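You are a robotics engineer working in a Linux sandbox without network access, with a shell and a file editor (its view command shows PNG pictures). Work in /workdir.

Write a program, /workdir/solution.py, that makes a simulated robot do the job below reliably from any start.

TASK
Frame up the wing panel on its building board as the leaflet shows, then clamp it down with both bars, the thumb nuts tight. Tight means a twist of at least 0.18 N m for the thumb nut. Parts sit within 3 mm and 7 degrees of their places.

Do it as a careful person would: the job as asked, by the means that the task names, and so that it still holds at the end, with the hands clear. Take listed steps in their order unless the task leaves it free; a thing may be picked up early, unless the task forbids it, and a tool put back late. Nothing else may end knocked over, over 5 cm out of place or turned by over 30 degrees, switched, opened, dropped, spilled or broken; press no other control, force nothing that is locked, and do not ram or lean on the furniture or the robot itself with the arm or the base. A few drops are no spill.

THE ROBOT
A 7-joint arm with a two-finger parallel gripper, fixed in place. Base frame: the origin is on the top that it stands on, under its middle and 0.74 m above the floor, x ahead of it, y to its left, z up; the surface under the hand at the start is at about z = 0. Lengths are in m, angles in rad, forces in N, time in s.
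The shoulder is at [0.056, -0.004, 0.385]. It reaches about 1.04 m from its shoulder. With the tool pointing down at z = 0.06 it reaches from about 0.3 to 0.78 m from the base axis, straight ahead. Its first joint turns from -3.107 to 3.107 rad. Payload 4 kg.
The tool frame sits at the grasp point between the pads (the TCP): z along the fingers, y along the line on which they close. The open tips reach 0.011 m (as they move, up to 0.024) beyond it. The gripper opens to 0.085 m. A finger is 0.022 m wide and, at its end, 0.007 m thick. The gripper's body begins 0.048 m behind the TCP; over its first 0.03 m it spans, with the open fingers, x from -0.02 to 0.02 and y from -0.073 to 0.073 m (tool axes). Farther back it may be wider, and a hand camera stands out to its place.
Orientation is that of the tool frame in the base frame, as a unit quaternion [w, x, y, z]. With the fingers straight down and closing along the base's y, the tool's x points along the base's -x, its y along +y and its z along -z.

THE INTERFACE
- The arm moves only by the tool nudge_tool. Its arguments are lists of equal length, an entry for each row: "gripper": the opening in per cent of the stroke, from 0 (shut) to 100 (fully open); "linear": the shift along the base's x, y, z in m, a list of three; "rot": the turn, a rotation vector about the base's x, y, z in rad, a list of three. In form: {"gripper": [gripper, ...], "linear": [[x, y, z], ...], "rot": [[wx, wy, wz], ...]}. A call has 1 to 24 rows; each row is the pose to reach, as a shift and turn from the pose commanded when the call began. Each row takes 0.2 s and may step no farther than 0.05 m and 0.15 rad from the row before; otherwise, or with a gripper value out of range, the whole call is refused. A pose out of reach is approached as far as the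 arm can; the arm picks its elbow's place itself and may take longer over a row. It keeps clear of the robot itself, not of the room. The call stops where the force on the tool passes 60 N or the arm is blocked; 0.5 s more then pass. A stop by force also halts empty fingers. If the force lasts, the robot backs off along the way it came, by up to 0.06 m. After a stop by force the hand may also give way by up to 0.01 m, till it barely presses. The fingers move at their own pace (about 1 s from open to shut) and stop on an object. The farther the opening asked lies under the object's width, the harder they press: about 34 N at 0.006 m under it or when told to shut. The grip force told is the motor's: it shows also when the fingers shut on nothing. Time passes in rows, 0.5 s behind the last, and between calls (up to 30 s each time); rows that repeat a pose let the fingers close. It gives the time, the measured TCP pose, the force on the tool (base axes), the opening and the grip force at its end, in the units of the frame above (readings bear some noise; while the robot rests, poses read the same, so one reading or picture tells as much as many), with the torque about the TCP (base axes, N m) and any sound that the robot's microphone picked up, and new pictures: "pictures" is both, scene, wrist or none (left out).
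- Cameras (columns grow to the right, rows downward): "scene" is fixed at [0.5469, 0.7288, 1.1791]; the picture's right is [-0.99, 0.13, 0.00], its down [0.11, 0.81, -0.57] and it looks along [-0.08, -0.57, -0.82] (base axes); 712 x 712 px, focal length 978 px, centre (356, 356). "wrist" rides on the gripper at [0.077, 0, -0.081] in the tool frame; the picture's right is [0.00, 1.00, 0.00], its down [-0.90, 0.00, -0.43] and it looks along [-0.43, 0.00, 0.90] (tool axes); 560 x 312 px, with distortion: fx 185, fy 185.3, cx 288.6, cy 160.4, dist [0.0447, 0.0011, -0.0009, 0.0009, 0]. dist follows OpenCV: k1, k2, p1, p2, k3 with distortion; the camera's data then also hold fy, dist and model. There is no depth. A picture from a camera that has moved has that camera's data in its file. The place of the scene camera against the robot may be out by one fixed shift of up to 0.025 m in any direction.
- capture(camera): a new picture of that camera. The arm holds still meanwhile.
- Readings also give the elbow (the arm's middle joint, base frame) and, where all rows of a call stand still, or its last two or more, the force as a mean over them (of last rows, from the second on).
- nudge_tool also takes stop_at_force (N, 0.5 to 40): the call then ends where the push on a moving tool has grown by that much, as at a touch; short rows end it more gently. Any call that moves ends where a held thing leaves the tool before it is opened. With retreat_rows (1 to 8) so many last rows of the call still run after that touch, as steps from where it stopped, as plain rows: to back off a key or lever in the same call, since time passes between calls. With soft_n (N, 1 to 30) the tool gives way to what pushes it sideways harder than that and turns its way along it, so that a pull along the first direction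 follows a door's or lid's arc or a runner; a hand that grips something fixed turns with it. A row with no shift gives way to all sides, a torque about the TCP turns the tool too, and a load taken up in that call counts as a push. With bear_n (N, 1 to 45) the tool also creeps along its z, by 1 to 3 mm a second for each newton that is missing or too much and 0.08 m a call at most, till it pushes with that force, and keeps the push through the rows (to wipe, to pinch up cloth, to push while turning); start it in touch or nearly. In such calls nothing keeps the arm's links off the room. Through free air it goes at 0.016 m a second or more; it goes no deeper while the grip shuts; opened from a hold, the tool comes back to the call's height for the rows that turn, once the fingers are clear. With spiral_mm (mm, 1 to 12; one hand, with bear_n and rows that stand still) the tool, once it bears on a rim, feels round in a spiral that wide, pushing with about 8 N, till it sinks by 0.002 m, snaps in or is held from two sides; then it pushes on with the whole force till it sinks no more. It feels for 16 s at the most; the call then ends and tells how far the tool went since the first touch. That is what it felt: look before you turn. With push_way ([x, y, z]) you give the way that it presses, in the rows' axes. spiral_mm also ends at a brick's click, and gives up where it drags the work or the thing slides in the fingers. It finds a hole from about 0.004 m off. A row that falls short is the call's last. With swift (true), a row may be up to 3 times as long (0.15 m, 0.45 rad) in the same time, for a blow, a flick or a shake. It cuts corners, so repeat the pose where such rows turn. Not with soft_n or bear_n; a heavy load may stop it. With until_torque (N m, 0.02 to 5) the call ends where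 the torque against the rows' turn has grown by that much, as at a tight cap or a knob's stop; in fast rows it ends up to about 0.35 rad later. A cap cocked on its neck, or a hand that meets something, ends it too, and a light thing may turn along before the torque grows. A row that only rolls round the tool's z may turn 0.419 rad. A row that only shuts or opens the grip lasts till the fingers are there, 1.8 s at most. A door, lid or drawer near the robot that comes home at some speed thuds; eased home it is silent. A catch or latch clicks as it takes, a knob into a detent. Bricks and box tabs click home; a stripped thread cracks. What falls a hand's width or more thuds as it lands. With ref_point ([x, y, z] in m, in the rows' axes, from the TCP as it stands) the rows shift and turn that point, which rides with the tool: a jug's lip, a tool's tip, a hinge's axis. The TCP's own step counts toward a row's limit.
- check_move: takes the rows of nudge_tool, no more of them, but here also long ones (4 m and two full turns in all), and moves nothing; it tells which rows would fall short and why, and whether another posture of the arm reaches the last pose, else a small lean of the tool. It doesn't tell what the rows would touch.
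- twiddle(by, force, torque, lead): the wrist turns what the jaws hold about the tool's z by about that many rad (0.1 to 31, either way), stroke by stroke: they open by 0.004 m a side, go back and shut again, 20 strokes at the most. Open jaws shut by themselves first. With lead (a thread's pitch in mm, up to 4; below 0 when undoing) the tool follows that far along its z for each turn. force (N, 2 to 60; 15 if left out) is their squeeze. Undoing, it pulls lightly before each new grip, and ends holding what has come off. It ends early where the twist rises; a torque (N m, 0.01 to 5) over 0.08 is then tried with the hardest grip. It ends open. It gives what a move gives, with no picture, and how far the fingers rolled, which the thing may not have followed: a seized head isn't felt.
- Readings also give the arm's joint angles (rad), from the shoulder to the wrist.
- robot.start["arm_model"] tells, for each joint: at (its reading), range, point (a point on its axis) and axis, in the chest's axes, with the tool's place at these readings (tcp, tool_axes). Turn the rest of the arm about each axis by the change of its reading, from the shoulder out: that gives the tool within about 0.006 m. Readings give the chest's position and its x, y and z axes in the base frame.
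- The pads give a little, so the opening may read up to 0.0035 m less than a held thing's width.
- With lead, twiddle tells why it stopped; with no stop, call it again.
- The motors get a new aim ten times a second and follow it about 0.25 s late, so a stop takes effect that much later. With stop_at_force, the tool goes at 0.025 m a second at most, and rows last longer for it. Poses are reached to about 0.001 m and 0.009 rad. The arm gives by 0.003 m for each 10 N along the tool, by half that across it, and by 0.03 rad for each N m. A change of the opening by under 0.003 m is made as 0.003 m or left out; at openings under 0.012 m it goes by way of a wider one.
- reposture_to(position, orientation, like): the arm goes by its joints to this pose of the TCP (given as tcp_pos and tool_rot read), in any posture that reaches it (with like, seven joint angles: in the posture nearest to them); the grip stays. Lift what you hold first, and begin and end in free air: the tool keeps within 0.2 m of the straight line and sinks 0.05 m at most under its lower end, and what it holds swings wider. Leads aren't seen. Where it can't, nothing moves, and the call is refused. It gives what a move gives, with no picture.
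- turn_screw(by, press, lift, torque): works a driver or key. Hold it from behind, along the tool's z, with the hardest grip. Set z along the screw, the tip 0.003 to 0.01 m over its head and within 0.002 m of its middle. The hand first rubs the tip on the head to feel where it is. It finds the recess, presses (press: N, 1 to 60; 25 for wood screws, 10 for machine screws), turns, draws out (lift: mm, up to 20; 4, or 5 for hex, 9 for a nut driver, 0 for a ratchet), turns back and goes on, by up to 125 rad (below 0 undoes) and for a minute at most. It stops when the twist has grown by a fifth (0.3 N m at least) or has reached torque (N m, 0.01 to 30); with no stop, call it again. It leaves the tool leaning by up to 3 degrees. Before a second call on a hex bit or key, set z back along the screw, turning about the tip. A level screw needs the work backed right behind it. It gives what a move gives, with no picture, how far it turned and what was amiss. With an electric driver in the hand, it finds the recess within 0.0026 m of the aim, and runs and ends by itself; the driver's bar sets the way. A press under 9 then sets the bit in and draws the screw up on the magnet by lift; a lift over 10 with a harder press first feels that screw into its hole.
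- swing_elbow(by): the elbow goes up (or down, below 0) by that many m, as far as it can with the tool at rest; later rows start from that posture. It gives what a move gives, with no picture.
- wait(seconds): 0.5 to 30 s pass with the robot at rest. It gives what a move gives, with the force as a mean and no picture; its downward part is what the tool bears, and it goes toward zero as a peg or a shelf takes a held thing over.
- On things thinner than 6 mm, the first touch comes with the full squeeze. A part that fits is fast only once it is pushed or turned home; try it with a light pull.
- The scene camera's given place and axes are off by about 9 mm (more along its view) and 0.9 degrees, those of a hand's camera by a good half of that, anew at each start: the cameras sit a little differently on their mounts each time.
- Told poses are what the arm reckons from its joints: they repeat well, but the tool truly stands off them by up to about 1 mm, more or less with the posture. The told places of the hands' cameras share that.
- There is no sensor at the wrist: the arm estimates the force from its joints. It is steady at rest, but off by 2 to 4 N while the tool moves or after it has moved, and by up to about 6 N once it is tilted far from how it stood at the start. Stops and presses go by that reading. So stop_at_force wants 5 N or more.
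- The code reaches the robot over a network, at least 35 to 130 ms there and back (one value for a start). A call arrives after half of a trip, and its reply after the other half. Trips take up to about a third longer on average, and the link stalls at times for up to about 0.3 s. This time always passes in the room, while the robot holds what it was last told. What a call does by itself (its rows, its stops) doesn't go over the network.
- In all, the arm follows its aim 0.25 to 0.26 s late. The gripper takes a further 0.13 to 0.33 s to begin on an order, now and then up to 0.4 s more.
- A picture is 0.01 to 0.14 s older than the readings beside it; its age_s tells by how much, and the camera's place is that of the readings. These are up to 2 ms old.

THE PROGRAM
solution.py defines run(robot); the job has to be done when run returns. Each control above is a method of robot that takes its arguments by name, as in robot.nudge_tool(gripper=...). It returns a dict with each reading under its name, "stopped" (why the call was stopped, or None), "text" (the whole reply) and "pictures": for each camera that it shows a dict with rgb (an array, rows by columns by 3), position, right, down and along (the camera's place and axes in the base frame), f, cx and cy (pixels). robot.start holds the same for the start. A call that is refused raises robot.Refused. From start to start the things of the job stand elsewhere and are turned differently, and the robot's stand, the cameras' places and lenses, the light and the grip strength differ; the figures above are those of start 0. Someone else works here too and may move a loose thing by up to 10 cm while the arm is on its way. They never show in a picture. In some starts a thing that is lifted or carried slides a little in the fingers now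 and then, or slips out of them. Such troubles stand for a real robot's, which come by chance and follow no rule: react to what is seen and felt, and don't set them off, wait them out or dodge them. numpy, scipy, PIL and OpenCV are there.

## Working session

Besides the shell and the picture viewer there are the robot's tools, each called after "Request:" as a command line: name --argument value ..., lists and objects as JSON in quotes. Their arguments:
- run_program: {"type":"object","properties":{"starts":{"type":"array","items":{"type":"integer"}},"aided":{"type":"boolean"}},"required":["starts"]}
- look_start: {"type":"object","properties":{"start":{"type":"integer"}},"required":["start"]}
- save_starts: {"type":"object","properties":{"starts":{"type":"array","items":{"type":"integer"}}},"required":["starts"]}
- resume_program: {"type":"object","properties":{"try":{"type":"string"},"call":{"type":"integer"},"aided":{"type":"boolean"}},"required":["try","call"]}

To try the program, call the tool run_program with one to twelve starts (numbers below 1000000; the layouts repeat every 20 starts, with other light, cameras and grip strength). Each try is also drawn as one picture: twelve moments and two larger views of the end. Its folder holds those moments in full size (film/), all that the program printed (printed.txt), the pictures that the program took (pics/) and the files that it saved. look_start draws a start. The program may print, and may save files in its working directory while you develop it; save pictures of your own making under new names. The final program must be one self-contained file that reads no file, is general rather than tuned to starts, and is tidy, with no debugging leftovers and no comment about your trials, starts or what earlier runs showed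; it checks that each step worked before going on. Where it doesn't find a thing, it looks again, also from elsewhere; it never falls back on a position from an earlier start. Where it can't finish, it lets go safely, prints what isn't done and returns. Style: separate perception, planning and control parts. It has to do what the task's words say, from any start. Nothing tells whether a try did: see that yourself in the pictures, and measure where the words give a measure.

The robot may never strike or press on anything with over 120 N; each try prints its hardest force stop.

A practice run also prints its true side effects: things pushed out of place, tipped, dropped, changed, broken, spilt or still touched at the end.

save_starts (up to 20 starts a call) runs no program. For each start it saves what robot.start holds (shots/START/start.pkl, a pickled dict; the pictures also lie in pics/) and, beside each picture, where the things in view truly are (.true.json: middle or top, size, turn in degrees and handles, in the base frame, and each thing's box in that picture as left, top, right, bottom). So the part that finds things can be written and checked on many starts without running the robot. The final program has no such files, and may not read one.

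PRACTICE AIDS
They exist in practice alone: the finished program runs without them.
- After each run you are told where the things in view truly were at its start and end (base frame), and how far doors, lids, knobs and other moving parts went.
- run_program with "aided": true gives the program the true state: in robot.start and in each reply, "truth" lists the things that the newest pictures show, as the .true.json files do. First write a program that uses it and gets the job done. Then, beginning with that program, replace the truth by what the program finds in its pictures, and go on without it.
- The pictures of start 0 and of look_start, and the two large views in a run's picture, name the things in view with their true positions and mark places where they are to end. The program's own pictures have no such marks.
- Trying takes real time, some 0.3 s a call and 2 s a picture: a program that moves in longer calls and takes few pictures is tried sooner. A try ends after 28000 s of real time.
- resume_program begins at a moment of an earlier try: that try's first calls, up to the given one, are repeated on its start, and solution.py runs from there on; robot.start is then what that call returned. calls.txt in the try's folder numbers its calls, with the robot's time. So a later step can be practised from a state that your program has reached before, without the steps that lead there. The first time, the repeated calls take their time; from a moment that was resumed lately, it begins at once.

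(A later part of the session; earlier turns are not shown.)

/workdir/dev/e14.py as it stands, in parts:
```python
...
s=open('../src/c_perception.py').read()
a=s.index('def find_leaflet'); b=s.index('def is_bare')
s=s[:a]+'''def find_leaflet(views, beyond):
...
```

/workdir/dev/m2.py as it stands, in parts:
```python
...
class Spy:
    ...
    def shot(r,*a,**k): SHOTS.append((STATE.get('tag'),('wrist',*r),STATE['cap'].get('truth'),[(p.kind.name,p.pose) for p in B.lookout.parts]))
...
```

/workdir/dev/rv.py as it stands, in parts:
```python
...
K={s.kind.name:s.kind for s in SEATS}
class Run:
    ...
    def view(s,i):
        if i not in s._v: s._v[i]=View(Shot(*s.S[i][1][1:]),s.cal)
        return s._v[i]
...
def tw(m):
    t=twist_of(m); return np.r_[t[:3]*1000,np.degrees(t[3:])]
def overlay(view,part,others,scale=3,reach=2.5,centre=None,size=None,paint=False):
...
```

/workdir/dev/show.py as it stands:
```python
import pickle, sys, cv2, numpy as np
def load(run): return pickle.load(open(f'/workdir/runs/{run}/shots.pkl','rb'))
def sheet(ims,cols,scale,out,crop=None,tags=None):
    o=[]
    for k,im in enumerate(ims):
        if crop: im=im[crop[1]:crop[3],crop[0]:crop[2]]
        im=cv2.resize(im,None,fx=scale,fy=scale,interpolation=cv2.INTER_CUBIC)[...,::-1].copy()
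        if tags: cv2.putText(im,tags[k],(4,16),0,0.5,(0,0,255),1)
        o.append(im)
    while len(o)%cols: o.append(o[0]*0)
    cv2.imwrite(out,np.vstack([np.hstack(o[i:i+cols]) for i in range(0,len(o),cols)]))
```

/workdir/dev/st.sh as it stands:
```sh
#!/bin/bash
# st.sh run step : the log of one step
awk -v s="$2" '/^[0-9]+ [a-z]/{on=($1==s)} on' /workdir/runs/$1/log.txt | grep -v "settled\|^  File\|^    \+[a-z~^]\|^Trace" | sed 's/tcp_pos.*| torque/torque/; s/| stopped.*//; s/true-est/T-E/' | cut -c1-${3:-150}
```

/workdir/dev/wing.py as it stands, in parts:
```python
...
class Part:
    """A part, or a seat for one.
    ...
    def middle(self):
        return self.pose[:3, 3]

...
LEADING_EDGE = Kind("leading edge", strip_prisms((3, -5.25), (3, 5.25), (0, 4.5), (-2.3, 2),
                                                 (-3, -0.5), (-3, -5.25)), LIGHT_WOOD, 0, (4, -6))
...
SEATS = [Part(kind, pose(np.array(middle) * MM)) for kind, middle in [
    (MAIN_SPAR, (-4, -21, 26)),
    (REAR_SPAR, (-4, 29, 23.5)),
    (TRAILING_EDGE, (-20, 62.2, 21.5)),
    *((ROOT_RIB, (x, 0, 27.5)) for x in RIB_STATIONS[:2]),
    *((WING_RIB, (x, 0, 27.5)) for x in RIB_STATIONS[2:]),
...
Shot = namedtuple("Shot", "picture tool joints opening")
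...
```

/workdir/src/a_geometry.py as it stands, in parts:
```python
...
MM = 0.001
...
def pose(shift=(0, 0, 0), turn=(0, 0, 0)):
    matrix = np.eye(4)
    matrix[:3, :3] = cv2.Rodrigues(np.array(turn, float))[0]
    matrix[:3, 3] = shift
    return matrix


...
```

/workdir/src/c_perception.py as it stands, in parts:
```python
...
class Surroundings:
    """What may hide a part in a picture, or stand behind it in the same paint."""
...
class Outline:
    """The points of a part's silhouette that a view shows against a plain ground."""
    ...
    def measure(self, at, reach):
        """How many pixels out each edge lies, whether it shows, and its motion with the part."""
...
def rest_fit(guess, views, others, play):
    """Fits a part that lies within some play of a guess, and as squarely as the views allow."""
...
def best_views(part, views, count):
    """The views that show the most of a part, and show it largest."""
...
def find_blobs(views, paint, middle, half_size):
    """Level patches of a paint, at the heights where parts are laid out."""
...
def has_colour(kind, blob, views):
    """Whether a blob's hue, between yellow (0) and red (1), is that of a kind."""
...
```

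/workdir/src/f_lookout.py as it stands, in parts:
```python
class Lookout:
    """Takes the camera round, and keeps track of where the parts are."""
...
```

```bash
cd /workdir/dev; ./st.sh 036_start111 13 200 | head -40; echo ......; ./st.sh 036_start137 13 200 | head -40; cat m2.py
```

```text
13 leading edge call 319 t 435.4
   grasp [-20.2 150.2 17.8] [4.0 -0.0 18.2 -180.0 0.0 0.0 17.0 0.0]
   fit take_aim #95 0.70 50 [0.0 0.3 0.0 -0.0 0.0 -0.1] 
   touch [0.1 -0.2 0.1] [0.6 0.3 -0.3]  call 326
   shut 5.9
   touch [0.1 -0.2 2.4] [0.1 0.3 6.5]  call 332
   fit locate #100 0.64 103 [-20.2 -53.6 24.0 0.0 0.0 -0.1] stance 0 
   fit locate #108 0.81 69 [-17.5 -51.5 21.4 -30.5 -0.2 0.1] stance 0 
   SEARCH [-17.5 -51.5 21.4 -30.5 -0.2 0.1]
   misfit 13.1 x [2.5 2.5 -1.9 -30.5 -0.2 0.1] | seat 
   grasp [-17.5 -51.5 21.4] [4.0 -0.0 18.2 -179.9 -27.5 -0.2 10.0 15.0]
   fit take_aim #109 0.92 36 [-0.0 -0.5 -0.0 0.0 -0.0 -0.2] 
   touch [-0.8 0.1 0.1] [2.1 -0.2 1.9]  call 365
   shut 6.7
   touch [-0.5 0.4 3.5] [-0.9 1.2 6.9]  call 370
   fit locate #114 0.68 108 [-31.0 -51.4 24.0 149.0 0.5 -1.0] stance 2 
   misfit 63.9 x [-11.0 2.6 0.8 149.0 0.5 -1.0] | seat 
   CLEARING [-190.0 -170.0] 4
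   CLEARING [-190.0 -170.0] 4
   grasp [-31.0 -51.4 24.0] [12.0 0.0 -18.1 -179.6 -28.0 0.7 10.5 27.0]
   fit take_aim #115 0.91 39 [-0.0 0.2 0.0 0.0 0.0 0.1] 
   touch [-0.3 -0.2 -0.3] [3.0 0.3 -1.5]  call 385
   shut 6.7
   WAY tumble
   fit locate #120 0.96 221 [-184.3 -164.8 5.6 0.0 0.0 -179.1] stance 0 
   misfit 530.9 x [-164.3 -110.8 -17.7 0.0 0.0 -179.1] | seat 
   grasp [-184.3 -164.8 5.6] [4.8 0.0 18.6 -179.1 0.0 -2.5 17.0 0.0]
   fit take_aim #121 0.88 63 [0.0 0.1 -0.0 -0.0 -0.1 -0.2] 
   touch [0.1 0.1 0.2] [0.9 0.3 0.7]  call 406
   shut 5.9
   touch [0.7 0.5 4.2] [0.9 1.1 0.5] stop call 416
   fit locate #126 0.81 149 [-19.3 -55.0 24.2 0.0 0.0 -0.1] stance 0 
   misfit 2.1 x [0.7 -1.0 0.9 0.0 0.0 -0.1] | seat 
......
13 leading edge call 328 t 449.5
   grasp [-19.8 151.6 16.1] [4.0 0.0 18.2 0.0 -0.0 0.0 17.0 0.0]
   fit take_aim #95 0.81 51 [0.0 -1.5 0.0 -0.0 -0.0 -0.0] 
   touch [-0.5 0.8 -0.0] [-2.5 -0.9 0.8]  call 334
   shut 6.1
   touch [0.5 0.1 0.8] [-1.4 -1.6 4.5]  call 342
   fit locate #100 0.60 89 [-19.6 -53.8 23.8 0.0 -0.0 -0.1] stance 0 
   fit locate #108 0.83 72 [-20.7 -51.9 21.6 -22.7 0.2 -0.1] stance 0 
   SEARCH [-20.7 -51.9 21.6 -22.7 0.2 -0.1]
   misfit 9.7 x [-0.7 2.1 -1.6 -22.7 0.2 -0.1] | seat 
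   grasp [-20.7 -51.9 21.6] [4.0 0.0 18.2 -0.1 -22.7 0.2 17.0 0.0]
   fit take_aim #109 0.70 28 [-0.0 0.6 -0.0 0.0 -0.0 0.0] 
   touch [0.3 1.1 1.2] [-2.0 -0.8 4.0]  call 376
   shut 6.8
   touch [0.1 -0.3 2.7] [-1.2 -1.8 6.6]  call 382
   fit locate #114 0.58 87 [-16.9 -53.7 23.9 -0.0 -0.3 0.2] stance 0 
   fit locate #122 0.73 69 [-17.2 -53.0 22.9 0.0 -1.3 -0.4] stance 0 
   SEARCH [-17.2 -53.0 22.9 0.0 -1.3 -0.4]
   misfit 5.6 x [2.8 1.0 -0.4 0.0 -1.3 -0.4] | seat 
   grasp [-17.2 -53.0 22.9] [4.0 0.0 18.2 -0.4 -0.0 -1.3 17.0 0.0]
   fit take_aim #123 0.62 30 [0.0 -1.4 0.0 -0.0 -0.0 0.1] 
   touch [-0.2 0.4 -0.7] [-0.6 -1.9 0.3]  call 414
   shut 6.1
   touch [1.1 -0.0 1.8] [-1.3 -4.5 6.7]  call 420
   fit locate #128 0.60 89 [-19.6 -53.8 24.0 -0.0 0.0 -0.1] stance 0 
   fit locate #136 0.71 63 [-18.7 -53.3 22.8 0.0 0.6 0.2] stance 0 
   SEARCH [-18.7 -53.3 22.8 0.0 0.6 0.2]
   misfit 3.0 x [1.3 0.7 -0.5 0.0 0.6 0.2] | seat 

# ---------------- dev ----------------
import re, pickle, os, sys, time, traceback
def _f(x): return '%.1f'%x
np.set_printoptions(formatter={'float':_f},linewidth=200)
LOG=open('log.txt','w'); SHOTS=[]; STATE={}
def say(*a):
    with np.printoptions(formatter={'float':_f},linewidth=200): print(*a,file=LOG,flush=True)
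NAMES={'trailing edge':'trailing edge strip','leading edge':'leading edge strip','tip block':'wing tip block'}
def truth_of(part,reading):
    t=reading.get('truth')
    if not t: return None
    t=t['things'] if isinstance(t,dict) else t
    TB=STATE['TB']; L=[(apply(inv(TB),x['centre']),x['yaw']-np.degrees(heading_of(TB[:3,0])),x['tilt']) for x in t if x['name']==NAMES.get(part.kind.name,part.kind.name)]
    return min(L,key=lambda x:norm(x[0]-part.middle)) if L else None
def vs(part,at=None):
    at=part.pose if at is None else at
    t=truth_of(Part(part.kind,at),STATE.get('cap',{}))
    if t is None or part.kind in(BAR,NUT) and 0: return ''
    return 'true-est [%.1f %.1f %.1f] yaw %.1f tilt %.1f'%(*(t[0]-at[:3,3])*1000,(t[1]-np.degrees(heading_of(at[:3,0]))+90)%180-90,t[2])
def tw(m): 
    t=twist_of(m); return np.r_[t[:3]*1000,np.degrees(t[3:])]
def wrap(cls,name,after):
    f=getattr(cls,name) if cls else globals()[name]
    def g(*a,**k):
        r=f(*a,**k); after(r,*a,**k); return r
    setattr(cls,name,g) if cls else globals().__setitem__(name,g)
def brief(r): return ' | '.join(l for l in r['text'].split(chr(10)) if not re.match('(time_s|tool_rot|joint|elbow|chest|grasp_f|truth|truly)',l))[:600]
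class Spy:
    def __init__(s,r): s.r=r; s.start=r.start; s.Refused=r.Refused; s.n=0
    def __getattr__(s,n):
        def f(**k):
            r=getattr(s.r,n)(**k); s.n+=1; STATE['n']=s.n
            if n=='capture': STATE['cap']=r
            elif r['stopped'] and 'stop_at_force' not in k or n in('twiddle','reposture_to'): say('   !',n,r['stopped'],brief(r) if n=='twiddle' else '')
            return r
        return f
def spy(B):
    def shot(r,*a,**k): SHOTS.append((STATE.get('tag'),('wrist',*r),STATE['cap'].get('truth'),[(p.kind.name,p.pose) for p in B.lookout.parts]))
    wrap(Arm,'shoot',shot)
    def fitted(r,guess,views,*a,**k):
        who=sys._getframe(2).f_code.co_name
        if who not in('survey','identify','<listcomp>','rest_fit','best_guess','steady_fit','slid_fit','refit','held','review') and sys._getframe(3).f_code.co_name!='survey': say('   fit',who,'#%d'%(len(SHOTS)-1),'%.2f %d'%(r.support,r.matches),tw(inv(guess.pose)@r.part.pose),vs(r.part))
    def fitted2(r,g): say('   fit locate','#%d'%(len(SHOTS)-1),'%.2f %d'%(r.support,r.matches),tw(r.part.pose),'stance',[s is r.part.stance for s in g.kind.stances].index(True),vs(r.part))
    wrap(None,'fit_part',fitted); wrap(None,'refit',lambda r,g,*a: (fitted2(r,g)))
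    wrap(Arm,'touch',lambda r,a,goal,*x,**k: say('   touch',(a.tool-goal)[:3,3]*1000,np.array(a.reading['force']),'stop' if a.reading['stopped'] else '','call',STATE['n']))
    wrap(Arm,'settle_at',lambda r,a,goal: say('   settled',tw(pose(-goal[:3,3])@a.tool@inv(goal)@pose(goal[:3,3]))))
    wrap(Workspace,'grasp',lambda r,s,p,*a,**k: say('   grasp',p.middle*1000,None if r[0] is None else np.r_[r[0].grip[:3,3]*1000,np.degrees(heading_and_tilt(r[0].pick)[0]),np.degrees(heading_and_tilt(r[0].pick)[1][:2]),r[0].bite.opening*1000,r[0].bite.cost]))
    wrap(None,'misfit',lambda r,p,s: sys._getframe(2).f_code.co_name=='holding' or say('   misfit %.1f x'%(r*3),tw(inv(s.pose)@p.pose),'| seat',vs(p,s.pose)))
    wrap(Lookout,'search',lambda r,*a: say('   SEARCH',tw(r.pose)))
    wrap(Arm,'set_opening',lambda r,a,o: o==0 and say('   shut %.1f'%(a.width*1000)))
    wrap(Lookout,'clearings',lambda r,*a: say('   CLEARING',r[0][:2,3]*1000,len(r)))
    wrap(Workspace,'drags',lambda r,w,p,o: say('   DRAG balks',p.balks,*[(x[0][:3,3]*1000,x[1][:2]*1000) for x in r]))
    wrap(Arm,'travel',lambda r,a,g,*x: g[2,3]>0.24 and g[2,2]>0 and (say('   ramp joints',np.degrees(a.joints),'t',a.reading['time_s'])))
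    wrap(Builder,'held',lambda r,b,p,g: say('   held #%d'%(len(SHOTS)-1),*(['NONE'] if r is None else [tw(g@inv(r)),vs(p,b.arm.tool@inv(r))])))
    for n in ('stand_up','prop','tumble','topple','drag','lay_out','tip_on_edge'):
        def ann(n,f):
            def g(b,p): 
                k=len(SHOTS)
                try: return f(b,p)
                except NoGrasp: k=None; raise
                finally: k is None or say('   WAY',n)
            return g
        setattr(Builder,n,ann(n,getattr(Builder,n)))
    ini=Setback.__init__
    def dropped(s,*a): ini(s,*a); say('   DROPPED',*a,'call',STATE.get('n'))
    Setback.__init__=dropped
    f=Builder.install
    def install(s,seat):
        i=SEATS.index(seat); STATE['tag']=i; dump(B,'state%d.pkl'%i); say(i,seat.kind.name,'call',STATE.get('n'),'t',s.arm.reading['time_s']); f(s,seat)
    Builder.install=install
def dump(B,name):
    c=B.arm.calibration
    pickle.dump(dict(cal={k:v for k,v in c.__dict__.items() if k!='chain'},leaflet=B.arm.space.leaflet,home=STATE.get('home'),parts=[(p.kind.name,p.pose,p in B.seated.values()) for p in B.lookout.parts],aim=B.arm.aim,opening=B.arm.opening,start={k:v for k,v in STATE['start'].items() if k not in('pictures','truth')},TB=STATE['TB'],n=STATE.get('n')),open(name,'wb'))
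def restore(B,name):
    d=pickle.load(open(name,'rb')); K={s.kind.name:s.kind for s in SEATS}; a=B.arm
    a.chain=Chain(d['start']); a.calibration=Calibration(a.chain,None); a.calibration.__dict__.update(d['cal']); a.space=Workspace(a.chain,a.calibration.board,d['leaflet'])
    a.aim,a.opening=d['aim'],d['opening']; STATE.update(TB=d['TB'],start=d['start'])
    B.arm.opening=round(B.arm.width,3)
    for n,p,s in d['parts']:
        B.lookout.parts.append(Part(K[n],p)); s and B.seated.__setitem__(min(SEATS,key=lambda q:norm(q.middle-p[:3,3])+(q.kind is not K[n])),B.lookout.parts[-1])
    STATE['home']=d['home']; a.space.plates,a.space.rails=racks_under([Part(K[n],p) for n,p in d['home']])
    S=pickle.load(open(os.path.dirname(name)+'/shots.pkl','rb'))
    S=[s for s in S if s[0] is None]; SHOTS.extend(S)
    B.lookout.table_views=[View(Shot(*s[1][1:]),a.calibration) for s in S if s[1][0]=='wrist'][:27]
def run(robot):
    robot=Spy(robot); B=Builder(robot); spy(B); STATE['start']=robot.start; first=0
    try:
        num=int(re.search(r'start(\d+)',os.getcwd()).group(1))
        if RESUME: run_,name,first=RESUME[num]; restore(B,'/workdir/runs/%s_start%d/state%s.pkl'%(run_,num,name))
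        else:
            B.lookout.survey(); sys.path.insert(0,'/workdir/dev'); cal=robot.start.get('truth') and __import__('cal')
            STATE['TB']=cal.Wof(num%20)@pose([0.0042,-0.1731,0]) if robot.start.get('truth') else B.arm.calibration.board
            STATE['home']=[(p.kind.name,p.pose) for p in B.lookout.parts]
            say('found',len(B.lookout.parts),'leaflet',np.array(B.arm.space.leaflet)*1000,'board',tw(inv(STATE['TB'])@B.arm.calibration.board))
        DEV(B,first)
    except Exception as e:
        say(''.join(traceback.format_tb(e.__traceback__)[-4:]),repr(e)); print('FAILED at',STATE.get('tag'),repr(e))
    finally:
        pickle.dump(SHOTS,open('shots.pkl','wb'))
        if B.arm.space: STATE.setdefault('TB',np.eye(4)); dump(B,'stateend.pkl')
```

```bash
cd /workdir/dev; cat > t90.py <<'E'
from rv import *
import sys
out=[]
for name in sys.argv[1:]:
    R=Run(name); 
    parts=R.parts(100); le=[p for p in parts if p.kind is LEADING_EDGE][0]; others=[p for p in parts if p is not le]
    part=Part(LEADING_EDGE,SEATS[13].pose)
    f=rest_fit(part,[R.view(i) for i in range(96,101)],others,3*MM); print(name,f.support,f.matches,tw(f.part.pose))
    row=[]
    for i in (97,98):
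        row.append(overlay(R.view(i),f.part,others,scale=3,centre=np.array([100,-54,23])*MM if 1 else None,size=(400,700)))
        row.append(overlay(R.view(i),f.part,others,scale=3,centre=np.array([100,-54,23])*MM if 1 else None,size=(400,700),paint=True))
    out.append(np.hstack(row))
    for i in range(96,101):
        v=R.view(i); o=Outline(v,f.part,Surroundings(others,'warm'))
        if len(o.points):
            pl,sh,_=o.measure(f.part.pose,2.5)
            keys=np.round(o.points[:,1:]*1000,1)
            for k in np.unique(keys,axis=0):
                m=(keys==k).all(1)
                if m.sum()>3: print('  ',i,np.round(v.eye*1000),k,m.sum(),sh[m].sum(),np.round(np.median(pl[m&sh]),2) if (m&sh).any() else None)
cv2.imwrite('../v/a.png',np.vstack(out)[...,::-1])
E
python t90.py 036_start111 036_start137
```

```text
036_start111 0.64375 103 [-20.24 -53.64  23.97   0.     0.    -0.06]
   96 [-93. -53. 187.] [-3.  -0.5] 33 13 0.73
   96 [-93. -53. 187.] [3.  5.2] 22 4 0.06
   97 [-207. -144.  197.] [-3.  -5.2] 15 15 -0.66
   97 [-207. -144.  197.] [3.  5.2] 12 7 -0.42
   98 [-207.   37.  196.] [-2.3  2. ] 17 15 0.02
   98 [-207.   37.  196.] [ 3.  -5.2] 11 11 -0.14
   99 [107.  36. 197.] [-2.3  2. ] 10 2 -0.35
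   99 [107.  36. 197.] [ 3.  -5.2] 8 8 0.17
   100 [  46. -110.  168.] [-3.  -5.2] 7 7 -0.22
   100 [  46. -110.  168.] [3.  5.2] 7 3 -0.38
036_start137 0.5973154362416108 89 [-19.6  -53.83  23.79   0.    -0.    -0.08]
   96 [ 58. -57. 179.] [-3.  -0.5] 31 17 0.77
   96 [ 58. -57. 179.] [3.  5.2] 18 3 0.75
   97 [164.  32. 189.] [-2.3  2. ] 18 16 0.19
   97 [164.  32. 189.] [ 3.  -5.2] 11 11 -0.04
   98 [ 164. -148.  189.] [-3.  -5.2] 16 16 -0.44
   98 [ 164. -148.  189.] [3.  5.2] 14 8 -0.36
   99 [-111. -135.  177.] [-3.  -5.2] 7 7 -0.33
   99 [-111. -135.  177.] [3.  5.2] 6 2 -0.67
   100 [-150.   31.  188.] [-2.3  2. ] 9 7 0.6
   100 [-150.   31.  188.] [ 3.  -5.2] 7 7 0.24
```

View /workdir/v/a.png

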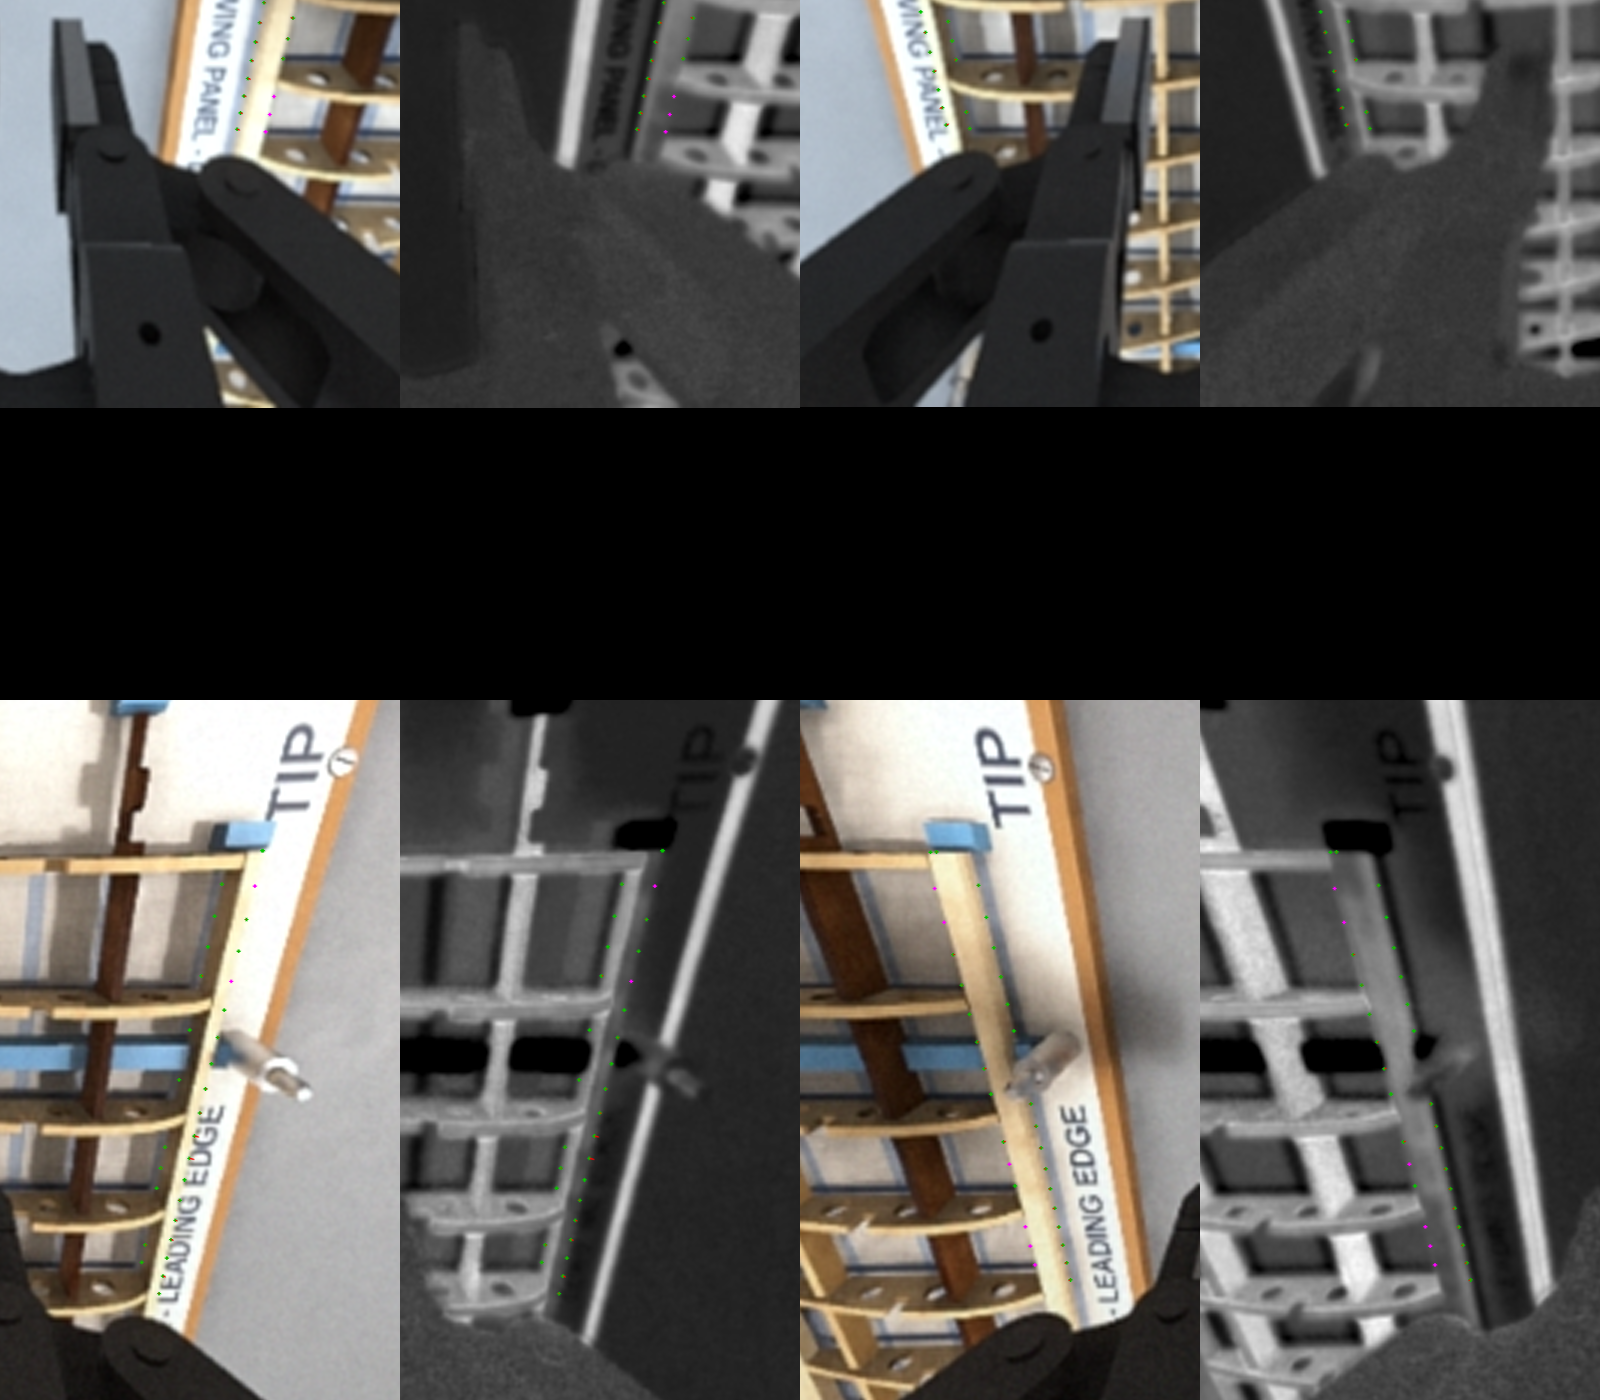

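```bash
cd /workdir/dev; head -3 ../runs/036_start119/log.txt; ./st.sh 036_start119 13 200 | head -30; cat > t91.py <<'E'
from rv import *
import sys,time
R=Run('036_start119'); n=sum(s[0] is None for s in R.S); print(n, R.cal.white)
views=[R.view(i) for i in range(n)]
home=[Part(K[k],p) for k,p in R.state['home']]
for p in home: print(p.kind.name,p.middle*1000)
le=Part(LEADING_EDGE,pose(np.array([-19,152,17])*MM))
t=time.time(); blobs=find_blobs(views,'warm',*Lookout.TABLE_AREA); print(time.time()-t)
for b in blobs:
    if abs(b.middle[1]-0.152)<0.012 and b.length>0.1: print(b.middle*1000,b.length*1000,b.width*1000,has_colour(LEADING_EDGE,b,views))
bv=best_views(le,views,7); f=rest_fit(le,bv,home,3*MM); print(f.support,f.matches,tw(f.part.pose))
out=[]
for v in bv[:3]:
    out.append(np.hstack([overlay(v,f.part,home,scale=1.5),overlay(v,f.part,home,scale=1.5,paint=True)]))
cv2.imwrite('../v/a.png',np.vstack(out)[...,::-1])
E
python t91.py
```

```text
found 20 leaflet [278.0 210.0] board [0.0 0.0 0.0 0.0 -0.0 -0.0]
0 main spar call 65 t 112.2
   grasp [-3.9 173.0 19.5] [0.0 -0.0 18.1 -180.0 0.0 0.0 10.0 0.0]
13 leading edge call 329 t 459.0
   fit locate #102 0.66 33 [-21.8 -9.9 14.8 90.0 0.2 0.2] stance 3 
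   SEARCH [-21.8 -9.9 14.8 90.0 0.2 0.2]
   CLEARING [-225.0 -170.0] 4
   CLEARING [-225.0 -170.0] 4
   DRAG balks 0 (array([-21.8, -4.7, 40.3]), array([-0.1, 18.0])) (array([-21.8, -4.7, 40.3]), array([9.0, 0.0])) (array([-51.9, -0.3, 42.4]), array([0.0, -6.0])) (array([-51.8, -4.8, 40.3]), array([-
   touch [0.6 0.1 1.1] [0.6 -1.5 2.4]  call 348
   shut 0.0
   WAY drag
   fit locate #107 0.84 31 [-17.3 7.7 9.2 -90.0 -0.1 -0.1] stance 1 
   fit locate #115 0.93 38 [-0.8 30.1 25.8 -138.4 -0.4 -0.5] stance 2 
   fit locate #119 0.60 36 [-7.3 -8.6 15.1 -90.0 -0.1 0.1] stance 1 
   fit locate #123 0.71 36 [-19.2 -8.8 15.3 -90.0 -0.1 0.1] stance 1 
   SEARCH [-19.2 -8.8 15.3 -90.0 -0.1 0.1]
   misfit 61.2 x [0.8 45.2 -7.9 -90.0 -0.1 0.1] | seat 
   CLEARING [-225.0 -170.0] 4
   CLEARING [-225.0 -170.0] 4
   DRAG balks 1 (array([-19.2, -3.5, 40.8]), array([-0.0, 18.0])) (array([-19.2, 0.9, 42.8]), array([0.0, -9.0])) (array([-19.2, -3.5, 40.8]), array([9.0, 0.0])) (array([-49.2, -3.6, 40.8]), array([-9
   touch [1.0 0.1 0.4] [0.7 -1.1 1.3] stop call 396
   shut 0.0
   WAY drag
   fit locate #128 0.61 36 [-20.1 10.6 14.5 -90.0 0.0 0.0] stance 1 
   fit locate #136 0.65 31 [-8.2 -9.7 14.7 105.6 0.4 0.3] stance 3 
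   fit locate #140 0.52 38 [29.2 -8.8 15.1 -90.0 -0.3 0.3] stance 1 
   fit locate #144 0.78 36 [-18.2 -9.6 14.5 90.0 0.3 0.3] stance 3 
   SEARCH [-18.2 -9.6 14.5 90.0 0.3 0.3]
   misfit 60.4 x [1.8 44.4 -8.7 90.0 0.3 0.3] | seat 
   CLEARING [-225.0 -170.0] 4
   CLEARING [-225.0 -170.0] 4
   DRAG balks 2 (array([-18.3, -4.3, 40.0]), array([-0.1, 18.0])) (array([-48.3, -4.5, 40.0]), array([-9.0, -0.1])) (array([-18.3, 0.1, 42.0]), array([0.0, -6.0])) (array([-18.3, -4.3, 40.0]), array([
27 [245.83 210.   187.44]
bar [-315.03  194.97   15.91]
bar [-314.55  144.63   16.2 ]
main spar [ -3.88 172.99  19.48]
rear spar [ -3.76 193.94  15.63]
trailing edge [-20.16 247.08  15.28]
trailing edge [-19.25 153.59   1.56]
top stringer [-19.96 216.93  15.88]
tip block [262.6  170.29  16.66]
root rib [-271.21   30.31   17.06]
root rib [-325.09   30.54   17.46]
wing rib [-244.41   30.3    17.25]
wing rib [-352.51   30.42   16.89]
wing rib [324.95  30.48  17.7 ]
wing rib [351.97  30.38  17.47]
wing rib [297.74  30.39  17.86]
wing rib [244.17  30.39  17.44]
wing rib [271.01  30.3   17.83]
wing rib [-297.85   30.27   17.81]
thumb nut [288.68 318.65   5.91]
thumb nut [442.74  81.77   6.57]
0.8632810115814209
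[-22.5  151.25   6.  ] 211.5 3.0 True
[-21.  150.5  10. ] 352.5 10.5 True
[-21.  150.5  10. ] 352.5 7.5 True
[-20.25 149.78  14.  ] 357.0284957885742 17.850605964660645 True
[-20.25 150.5   14.  ] 357.0 10.5 True
[ -1.5  151.25  14.  ] 127.5 3.0 True
[-20.25 152.    18.  ] 357.0 13.5 True
[-20.25 152.    18.  ] 357.0 10.5 True
[-20.25 152.75  22.  ] 354.0 12.0 True
[-15. 152.  22.] 343.5 7.5 True
[-19.53 156.05  26.  ] 346.4948959350586 14.478069305419922 True
[  0.75 158.    26.  ] 182.9999771118164 4.499999642372131 True
0.8949416342412452 230 [-20.12 152.76  14.44   0.     0.    -0.04]
```

View /workdir/v/a.png

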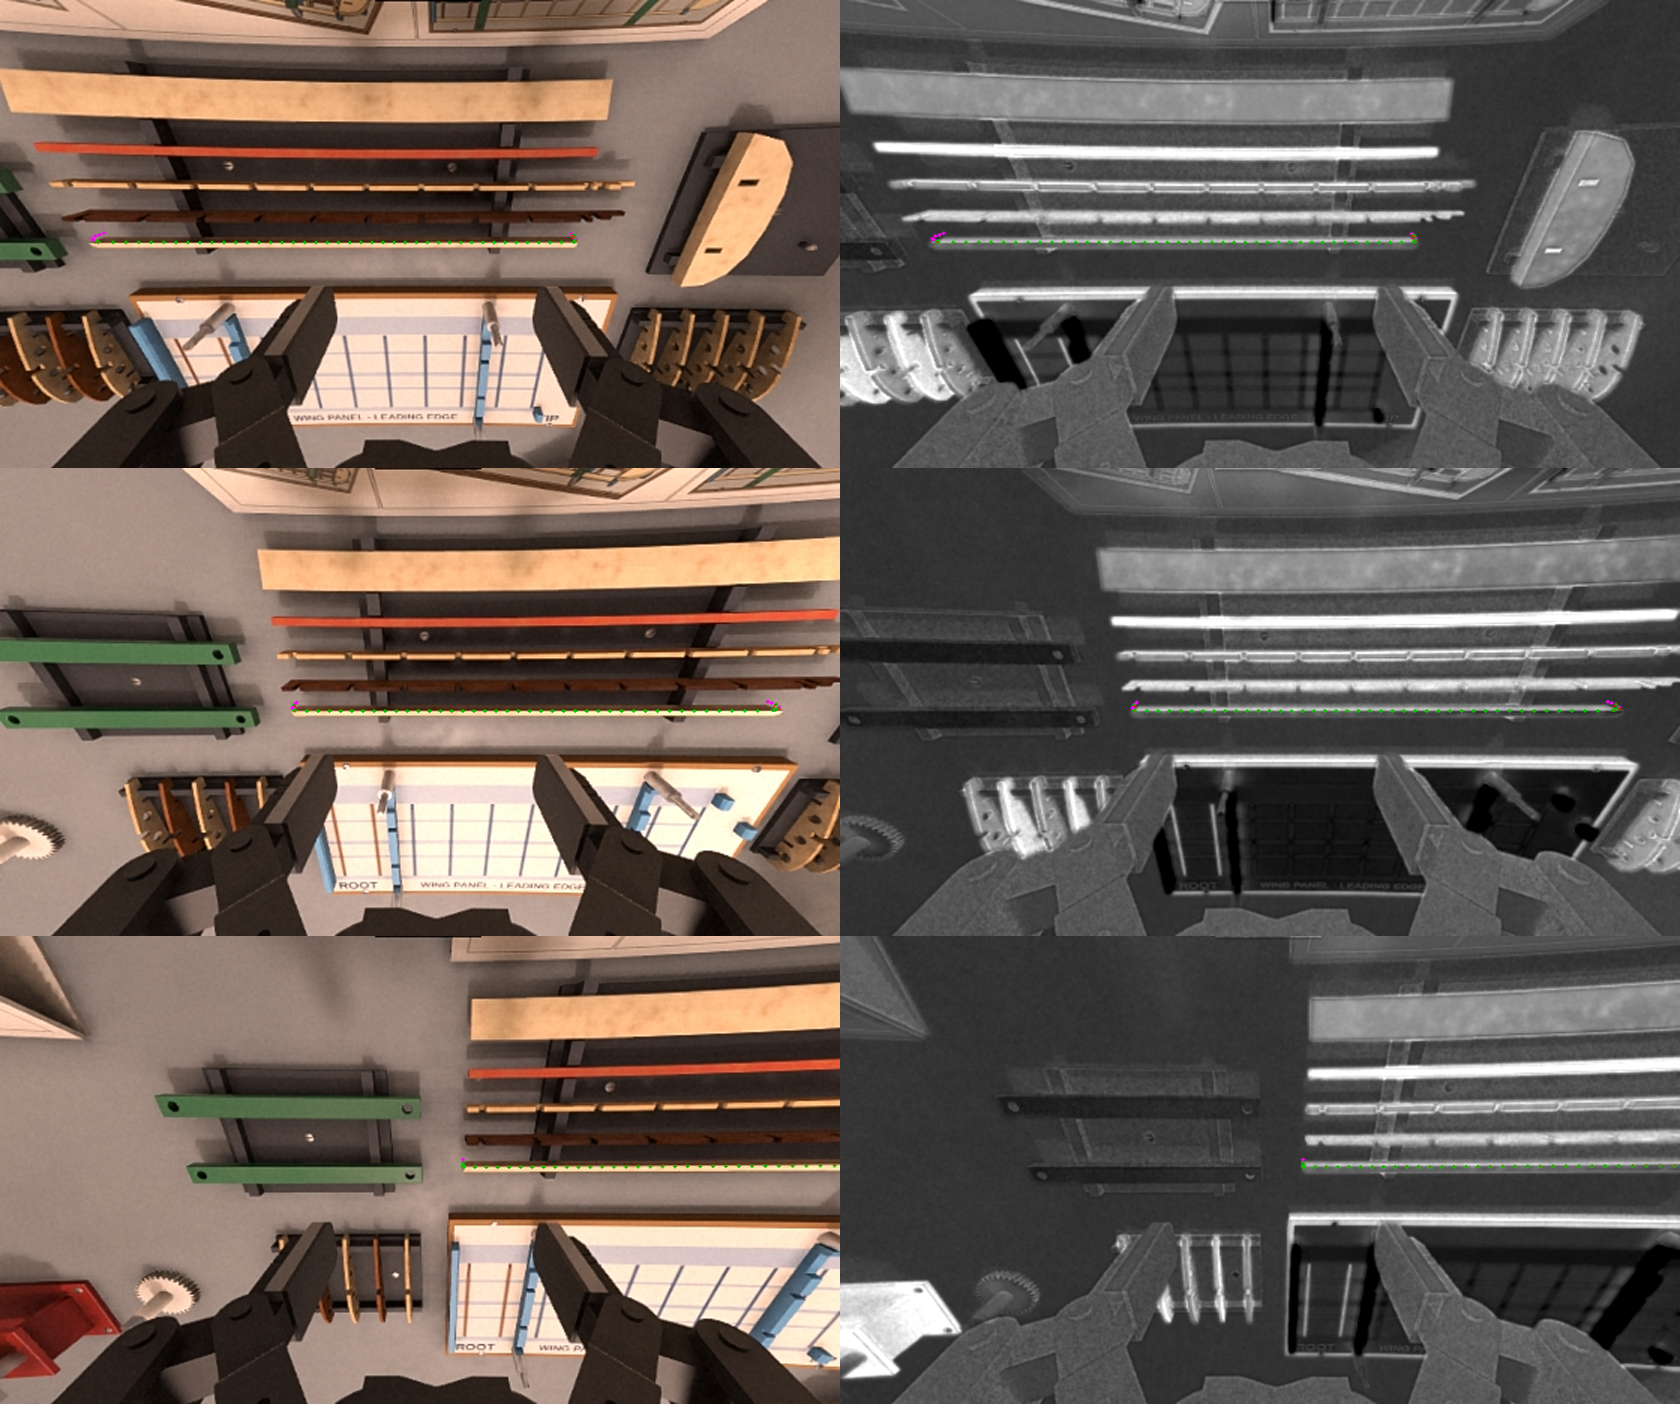

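```bash
cd /workdir/dev; ls ../runs/*/shots.pkl | sed 's/.*runs.//; s/_start.*//' | uniq -c | tail -14; ls -d ../runs/03[1-6]*; cat > t92.py <<'E'
from rv import *
import sys,time,glob
import wing
def paint(v,shot,cal,mode):
    raw=cv2.GaussianBlur(shot.picture['rgb'].astype(np.float32),(0,0),0.5)
    red,green,blue=np.moveaxis(raw/cal.white,-1,0)
    if mode>=1:
        clipped=np.clip((raw[...,0]-238)/12,0,1)
        red=red+clipped*np.maximum(green+0.55*(green-blue)-red,0)
    if mode==2: red=(red+green+0.55*(green-blue))/2
    if mode==3:
        clipped=np.clip((raw[...,2]-238)/12,0,1)
        blue=blue+clipped*np.maximum(np.minimum(red,green)-blue,0)
    v.paints['warm']=((red-blue)/(red+blue+0.4)).astype(np.float32)
for name in sys.argv[1:]:
    R=Run(name); print(name,R.cal.white)
    for step in (2,8,13,15):
        idx=[i for i,s in enumerate(R.S) if s[0]==step]
        if not idx: continue
        seat=SEATS[step]; n=5 if seat.kind.is_long else 3
        idx=idx[1:6] if step==13 and name[-3:] in('111','137') else idx[-n:]
        parts=R.parts(idx[-1]); me=min((p for p in parts if p.kind is seat.kind),key=lambda p:norm(p.middle-seat.middle)); others=[p for p in parts if p is not me]
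        line='   %2d'%step
        for mode in (0,1,2,3):
            views=[R.view(i) for i in idx]
            for v,i in zip(views,idx): paint(v,Shot(*R.S[i][1][1:]),R.cal,mode)
            f=rest_fit(seat,views,others,3*MM); line+=' | %.2f %3d %s'%(f.support,f.matches,np.round(tw(inv(seat.pose)@f.part.pose)[:3],1))
        print(line,flush=True)
E
(python t92.py 036_start{111,137,119,110,114,115} > /tmp/a.txt &  python t92.py 036_start{116,118,120,122,124,112} > /tmp/b.txt; wait); cat /tmp/a.txt /tmp/b.txt
```

```text
     12 022
      6 023
      8 024
      4 025
      4 026
      6 027
      9 028
     12 029
     12 030
     12 032
      8 033
      1 034
      1 035
     12 036
../runs/031_start0
../runs/032_start100
../runs/032_start101
../runs/032_start102
../runs/032_start103
../runs/032_start104
../runs/032_start105
../runs/032_start106
../runs/032_start107
../runs/032_start108
../runs/032_start109
../runs/032_start113
../runs/032_start117
../runs/033_start1
../runs/033_start17
../runs/033_start2
../runs/033_start20
../runs/033_start23
../runs/033_start25
../runs/033_start28
../runs/033_start4
../runs/034_start102
../runs/035_start102
../runs/036_start110
../runs/036_start111
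../runs/036_start112
../runs/036_start114
../runs/036_start115
../runs/036_start116
../runs/036_start118
../runs/036_start119
../runs/036_start120
../runs/036_start122
../runs/036_start124
../runs/036_start137
036_start111 [233.41 237.5  237.5 ]
    2 | 0.83 165 [-0.5  0.   0.5] | 0.88 176 [-0.5  0.   0.5] | 0.90 179 [-0.5  0.   0.6] | 0.89 177 [-0.5  0.   0.6]
    8 | 0.91 161 [-0.2  0.9 -0.2] | 0.91 161 [-0.2  0.9 -0.2] | 0.92 163 [-0.2  0.9 -0.2] | 0.91 161 [-0.2  0.8 -0.2]
   13 | 0.64 103 [-0.2  0.4  0.7] | 0.70 112 [-0.2  0.4  0.6] | 0.72 116 [-0.2  0.4  0.7] | 0.75 120 [-0.2  0.4  0.6]
   15 | 0.73  80 [ 0.  -0.1 -0.2] | 0.83  92 [-0.  -0.1 -0.3] | 0.86  95 [-0.  -0.1 -0.3] | 0.86  95 [-0.  -0.1 -0.4]
036_start137 [242.26 233.   219.18]
    2 | 0.76 134 [-0.3 -0.5  0.5] | 0.77 136 [-0.3 -0.5  0.5] | 0.84 147 [-0.2 -0.4  0.5] | 0.77 136 [-0.3 -0.5  0.5]
    8 | 0.95 169 [ 0.2  0.1 -0.6] | 0.97 171 [ 0.3  0.1 -0.6] | 0.97 171 [ 0.3  0.1 -0.6] | 0.97 171 [ 0.3  0.1 -0.6]
   13 | 0.60  89 [0.4 0.2 0.5] | 0.77 114 [0.4 0.2 0.6] | 0.75 112 [0.4 0.2 0.6] | 0.77 114 [0.4 0.2 0.6]
   15 | 0.80 113 [-0.2 -0.9 -0.2] | 0.83 117 [-0.2 -0.8 -0.2] | 0.89 126 [-0.2 -0.8 -0.2] | 0.83 117 [-0.2 -0.8 -0.2]
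036_start119 [245.83 210.   187.44]
    2 | 0.90 165 [-0.3  0.5  0.2] | 0.90 165 [-0.3  0.5  0.2] | 0.91 166 [-0.3  0.5  0.2] | 0.90 165 [-0.3  0.5  0.2]
    8 | 0.92 159 [0.  0.8 0.3] | 0.92 158 [0.1 0.8 0.3] | 0.92 159 [0.  0.8 0.3] | 0.92 158 [0.1 0.8 0.3]
   13 | 0.89 141 [-0.6  0.5  0.7] | 0.90 142 [-0.6  0.5  0.6] | 0.90 142 [-0.5  0.5  0.6] | 0.90 142 [-0.6  0.5  0.6]
   15 | 0.55  32 [-0.4 -0.1  0.8] | 0.55  32 [-0.4 -0.1  0.8] | 0.53  31 [-0.4 -0.1  0.8] | 0.55  32 [-0.4 -0.1  0.8]
036_start110 [232.8 229.  226.2]
    2 | 0.95 177 [-0.4 -0.2  0.4] | 0.95 177 [-0.4 -0.2  0.4] | 0.95 176 [-0.5 -0.1  0.5] | 0.95 177 [-0.4 -0.2  0.4]
    8 | 0.97 170 [-0.2  0.8 -0.4] | 0.97 170 [-0.2  0.8 -0.4] | 0.97 171 [-0.2  0.8 -0.4] | 0.97 170 [-0.2  0.8 -0.4]
   13 | 0.91 143 [-0.1  0.4  0.8] | 0.91 143 [-0.1  0.4  0.8] | 0.92 145 [-0.   0.4  0.8] | 0.91 143 [-0.1  0.4  0.8]
   15 | 0.98 110 [-0.3  0.   0. ] | 0.98 110 [-0.3  0.   0. ] | 0.97 109 [-0.3  0.   0. ] | 0.98 110 [-0.3  0.   0. ]
036_start114 [212.97 206.   192.81]
    2 | 0.87 162 [-0.2 -0.2  0.4] | 0.87 162 [-0.2 -0.2  0.4] | 0.86 161 [-0.1 -0.2  0.5] | 0.87 162 [-0.2 -0.2  0.4]
    8 | 0.96 164 [0.  0.9 0. ] | 0.96 164 [0.  0.9 0. ] | 0.96 165 [0.  0.9 0.1] | 0.96 164 [0.  0.9 0. ]
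   13 | 0.82 135 [-0.4  0.5  0.8] | 0.82 135 [-0.4  0.5  0.8] | 0.85 140 [-0.3  0.5  0.8] | 0.82 135 [-0.4  0.5  0.8]
   15 | 0.87 101 [-0.3 -0.5  0. ] | 0.87 101 [-0.3 -0.5  0. ] | 0.86  99 [-0.3 -0.4  0.1] | 0.87 101 [-0.3 -0.5  0. ]
036_start115 [240.07 229.   221.22]
    2 | 0.96 169 [0.2 0.  0.1] | 0.96 169 [0.2 0.  0.1] | 0.97 170 [0.2 0.  0.1] | 0.96 169 [0.2 0.  0.1]
    8 | 0.95 165 [-0.5  1.  -0.3] | 0.95 165 [-0.5  1.  -0.3] | 0.96 167 [-0.5  1.  -0.3] | 0.95 165 [-0.5  1.  -0.3]
   13 | 0.96 149 [-0.5  0.5  0.8] | 0.96 150 [-0.5  0.5  0.8] | 0.97 152 [-0.5  0.5  0.8] | 0.96 150 [-0.5  0.5  0.8]
   15 | 1.00 104 [-0.1  0.3 -0.3] | 1.00 104 [-0.1  0.3 -0.3] | 1.00 104 [-0.1  0.3 -0.3] | 1.00 104 [-0.1  0.3 -0.3]
036_start116 [218.22 224.   224.  ]
    2 | 0.96 178 [-0.3  0.1  0.8] | 0.96 178 [-0.3  0.1  0.8] | 0.95 177 [-0.2  0.1  0.8] | 0.96 178 [-0.3  0.1  0.8]
    8 | 0.97 161 [-0.2  1.4 -0.1] | 0.97 161 [-0.2  1.4 -0.1] | 0.97 161 [-0.2  1.4 -0.1] | 0.97 161 [-0.2  1.4 -0.1]
   13 | 0.93 159 [-0.3  0.8  0.9] | 0.93 159 [-0.3  0.8  0.9] | 0.92 157 [-0.3  0.8  0.9] | 0.93 159 [-0.3  0.8  0.9]
   15 | 0.94  94 [-0.1 -0.1 -0.2] | 0.94  94 [-0.1 -0.1 -0.2] | 0.94  94 [-0.1 -0.  -0.2] | 0.94  94 [-0.1 -0.1 -0.2]
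036_start118 [237.88 229.   212.64]
    2 | 0.92 167 [-0.1  0.2  0.4] | 0.92 167 [-0.1  0.2  0.4] | 0.91 164 [-0.2  0.2  0.4] | 0.92 167 [-0.1  0.2  0.4]
    8 | 0.91 160 [-0.4  0.4 -0.4] | 0.91 160 [-0.4  0.4 -0.4] | 0.90 158 [-0.4  0.4 -0.3] | 0.91 160 [-0.4  0.4 -0.4]
   13 | 0.91 146 [-0.9  0.3  0.7] | 0.91 146 [-0.9  0.3  0.7] | 0.90 144 [-0.9  0.2  0.7] | 0.91 146 [-0.9  0.3  0.7]
   15 | 0.91  92 [-0.4  0.3 -0.4] | 0.91  92 [-0.4  0.3 -0.4] | 0.89  94 [-0.3  0.2 -0.5] | 0.91  92 [-0.4  0.3 -0.4]
036_start120 [222.6  214.   200.97]
    2 | 0.91 160 [0.3 0.  0.2] | 0.91 160 [0.3 0.  0.2] | 0.88 154 [0.3 0.1 0.2] | 0.91 160 [0.3 0.  0.2]
    8 | 0.96 165 [-0.2  1.  -0.3] | 0.96 165 [-0.2  1.  -0.3] | 0.97 165 [-0.2  1.  -0.3] | 0.96 165 [-0.2  1.  -0.3]
   13 | 0.94 147 [-0.   0.6  0.9] | 0.94 147 [-0.   0.6  0.9] | 0.92 144 [-0.   0.6  0.9] | 0.94 147 [-0.   0.6  0.9]
   15 | 0.94  95 [-0.3  0.3 -0.4] | 0.94  95 [-0.3  0.3 -0.4] | 0.92  94 [-0.3  0.3 -0.4] | 0.94  95 [-0.3  0.3 -0.4]
036_start122 [203.13 191.   182.46]
    2 | 0.95 171 [-0.1  0.6  0.5] | 0.95 171 [-0.1  0.6  0.5] | 0.96 173 [-0.1  0.6  0.5] | 0.95 171 [-0.1  0.6  0.5]
    8 | 0.97 171 [-0.   0.9 -0.1] | 0.97 171 [-0.   0.9 -0.1] | 0.97 172 [-0.   0.9 -0.1] | 0.97 171 [-0.   0.9 -0.1]
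   13 | 0.90 143 [-0.3  0.5  0.8] | 0.90 143 [-0.3  0.5  0.8] | 0.90 143 [-0.3  0.5  0.8] | 0.90 143 [-0.3  0.5  0.8]
   15 | 0.90 106 [-0.3  0.4 -0.4] | 0.90 106 [-0.3  0.4 -0.4] | 0.90 106 [-0.3  0.4 -0.4] | 0.90 106 [-0.3  0.4 -0.4]
036_start124 [188.79 186.   187.01]
    2 | 1.00 180 [0.  0.  0.5] | 1.00 180 [0.  0.  0.5] | 0.98 177 [-0.  -0.   0.5] | 1.00 180 [0.  0.  0.5]
    8 | 0.97 168 [-0.3  0.2 -0.3] | 0.97 168 [-0.3  0.2 -0.3] | 0.97 168 [-0.3  0.2 -0.3] | 0.97 168 [-0.3  0.2 -0.3]
   13 | 0.96 151 [-0.7  0.7  0.8] | 0.96 151 [-0.7  0.7  0.8] | 0.97 153 [-0.7  0.7  0.8] | 0.96 151 [-0.7  0.7  0.8]
   15 | 0.83 103 [ 0.3  0.5 -0.2] | 0.83 103 [ 0.3  0.5 -0.2] | 0.84 104 [ 0.3  0.5 -0.2] | 0.83 103 [ 0.3  0.5 -0.2]
036_start112 [228.11 226.   212.02]
    2 | 0.76 149 [0.  0.3 0.5] | 0.77 150 [0.  0.3 0.5] | 0.83 161 [0.  0.3 0.5] | 0.77 150 [0.  0.3 0.5]
    8 | 0.97 166 [-0.   1.1 -0.4] | 0.97 166 [-0.   1.1 -0.4] | 0.96 165 [-0.   1.1 -0.4] | 0.97 166 [-0.   1.1 -0.4]
```

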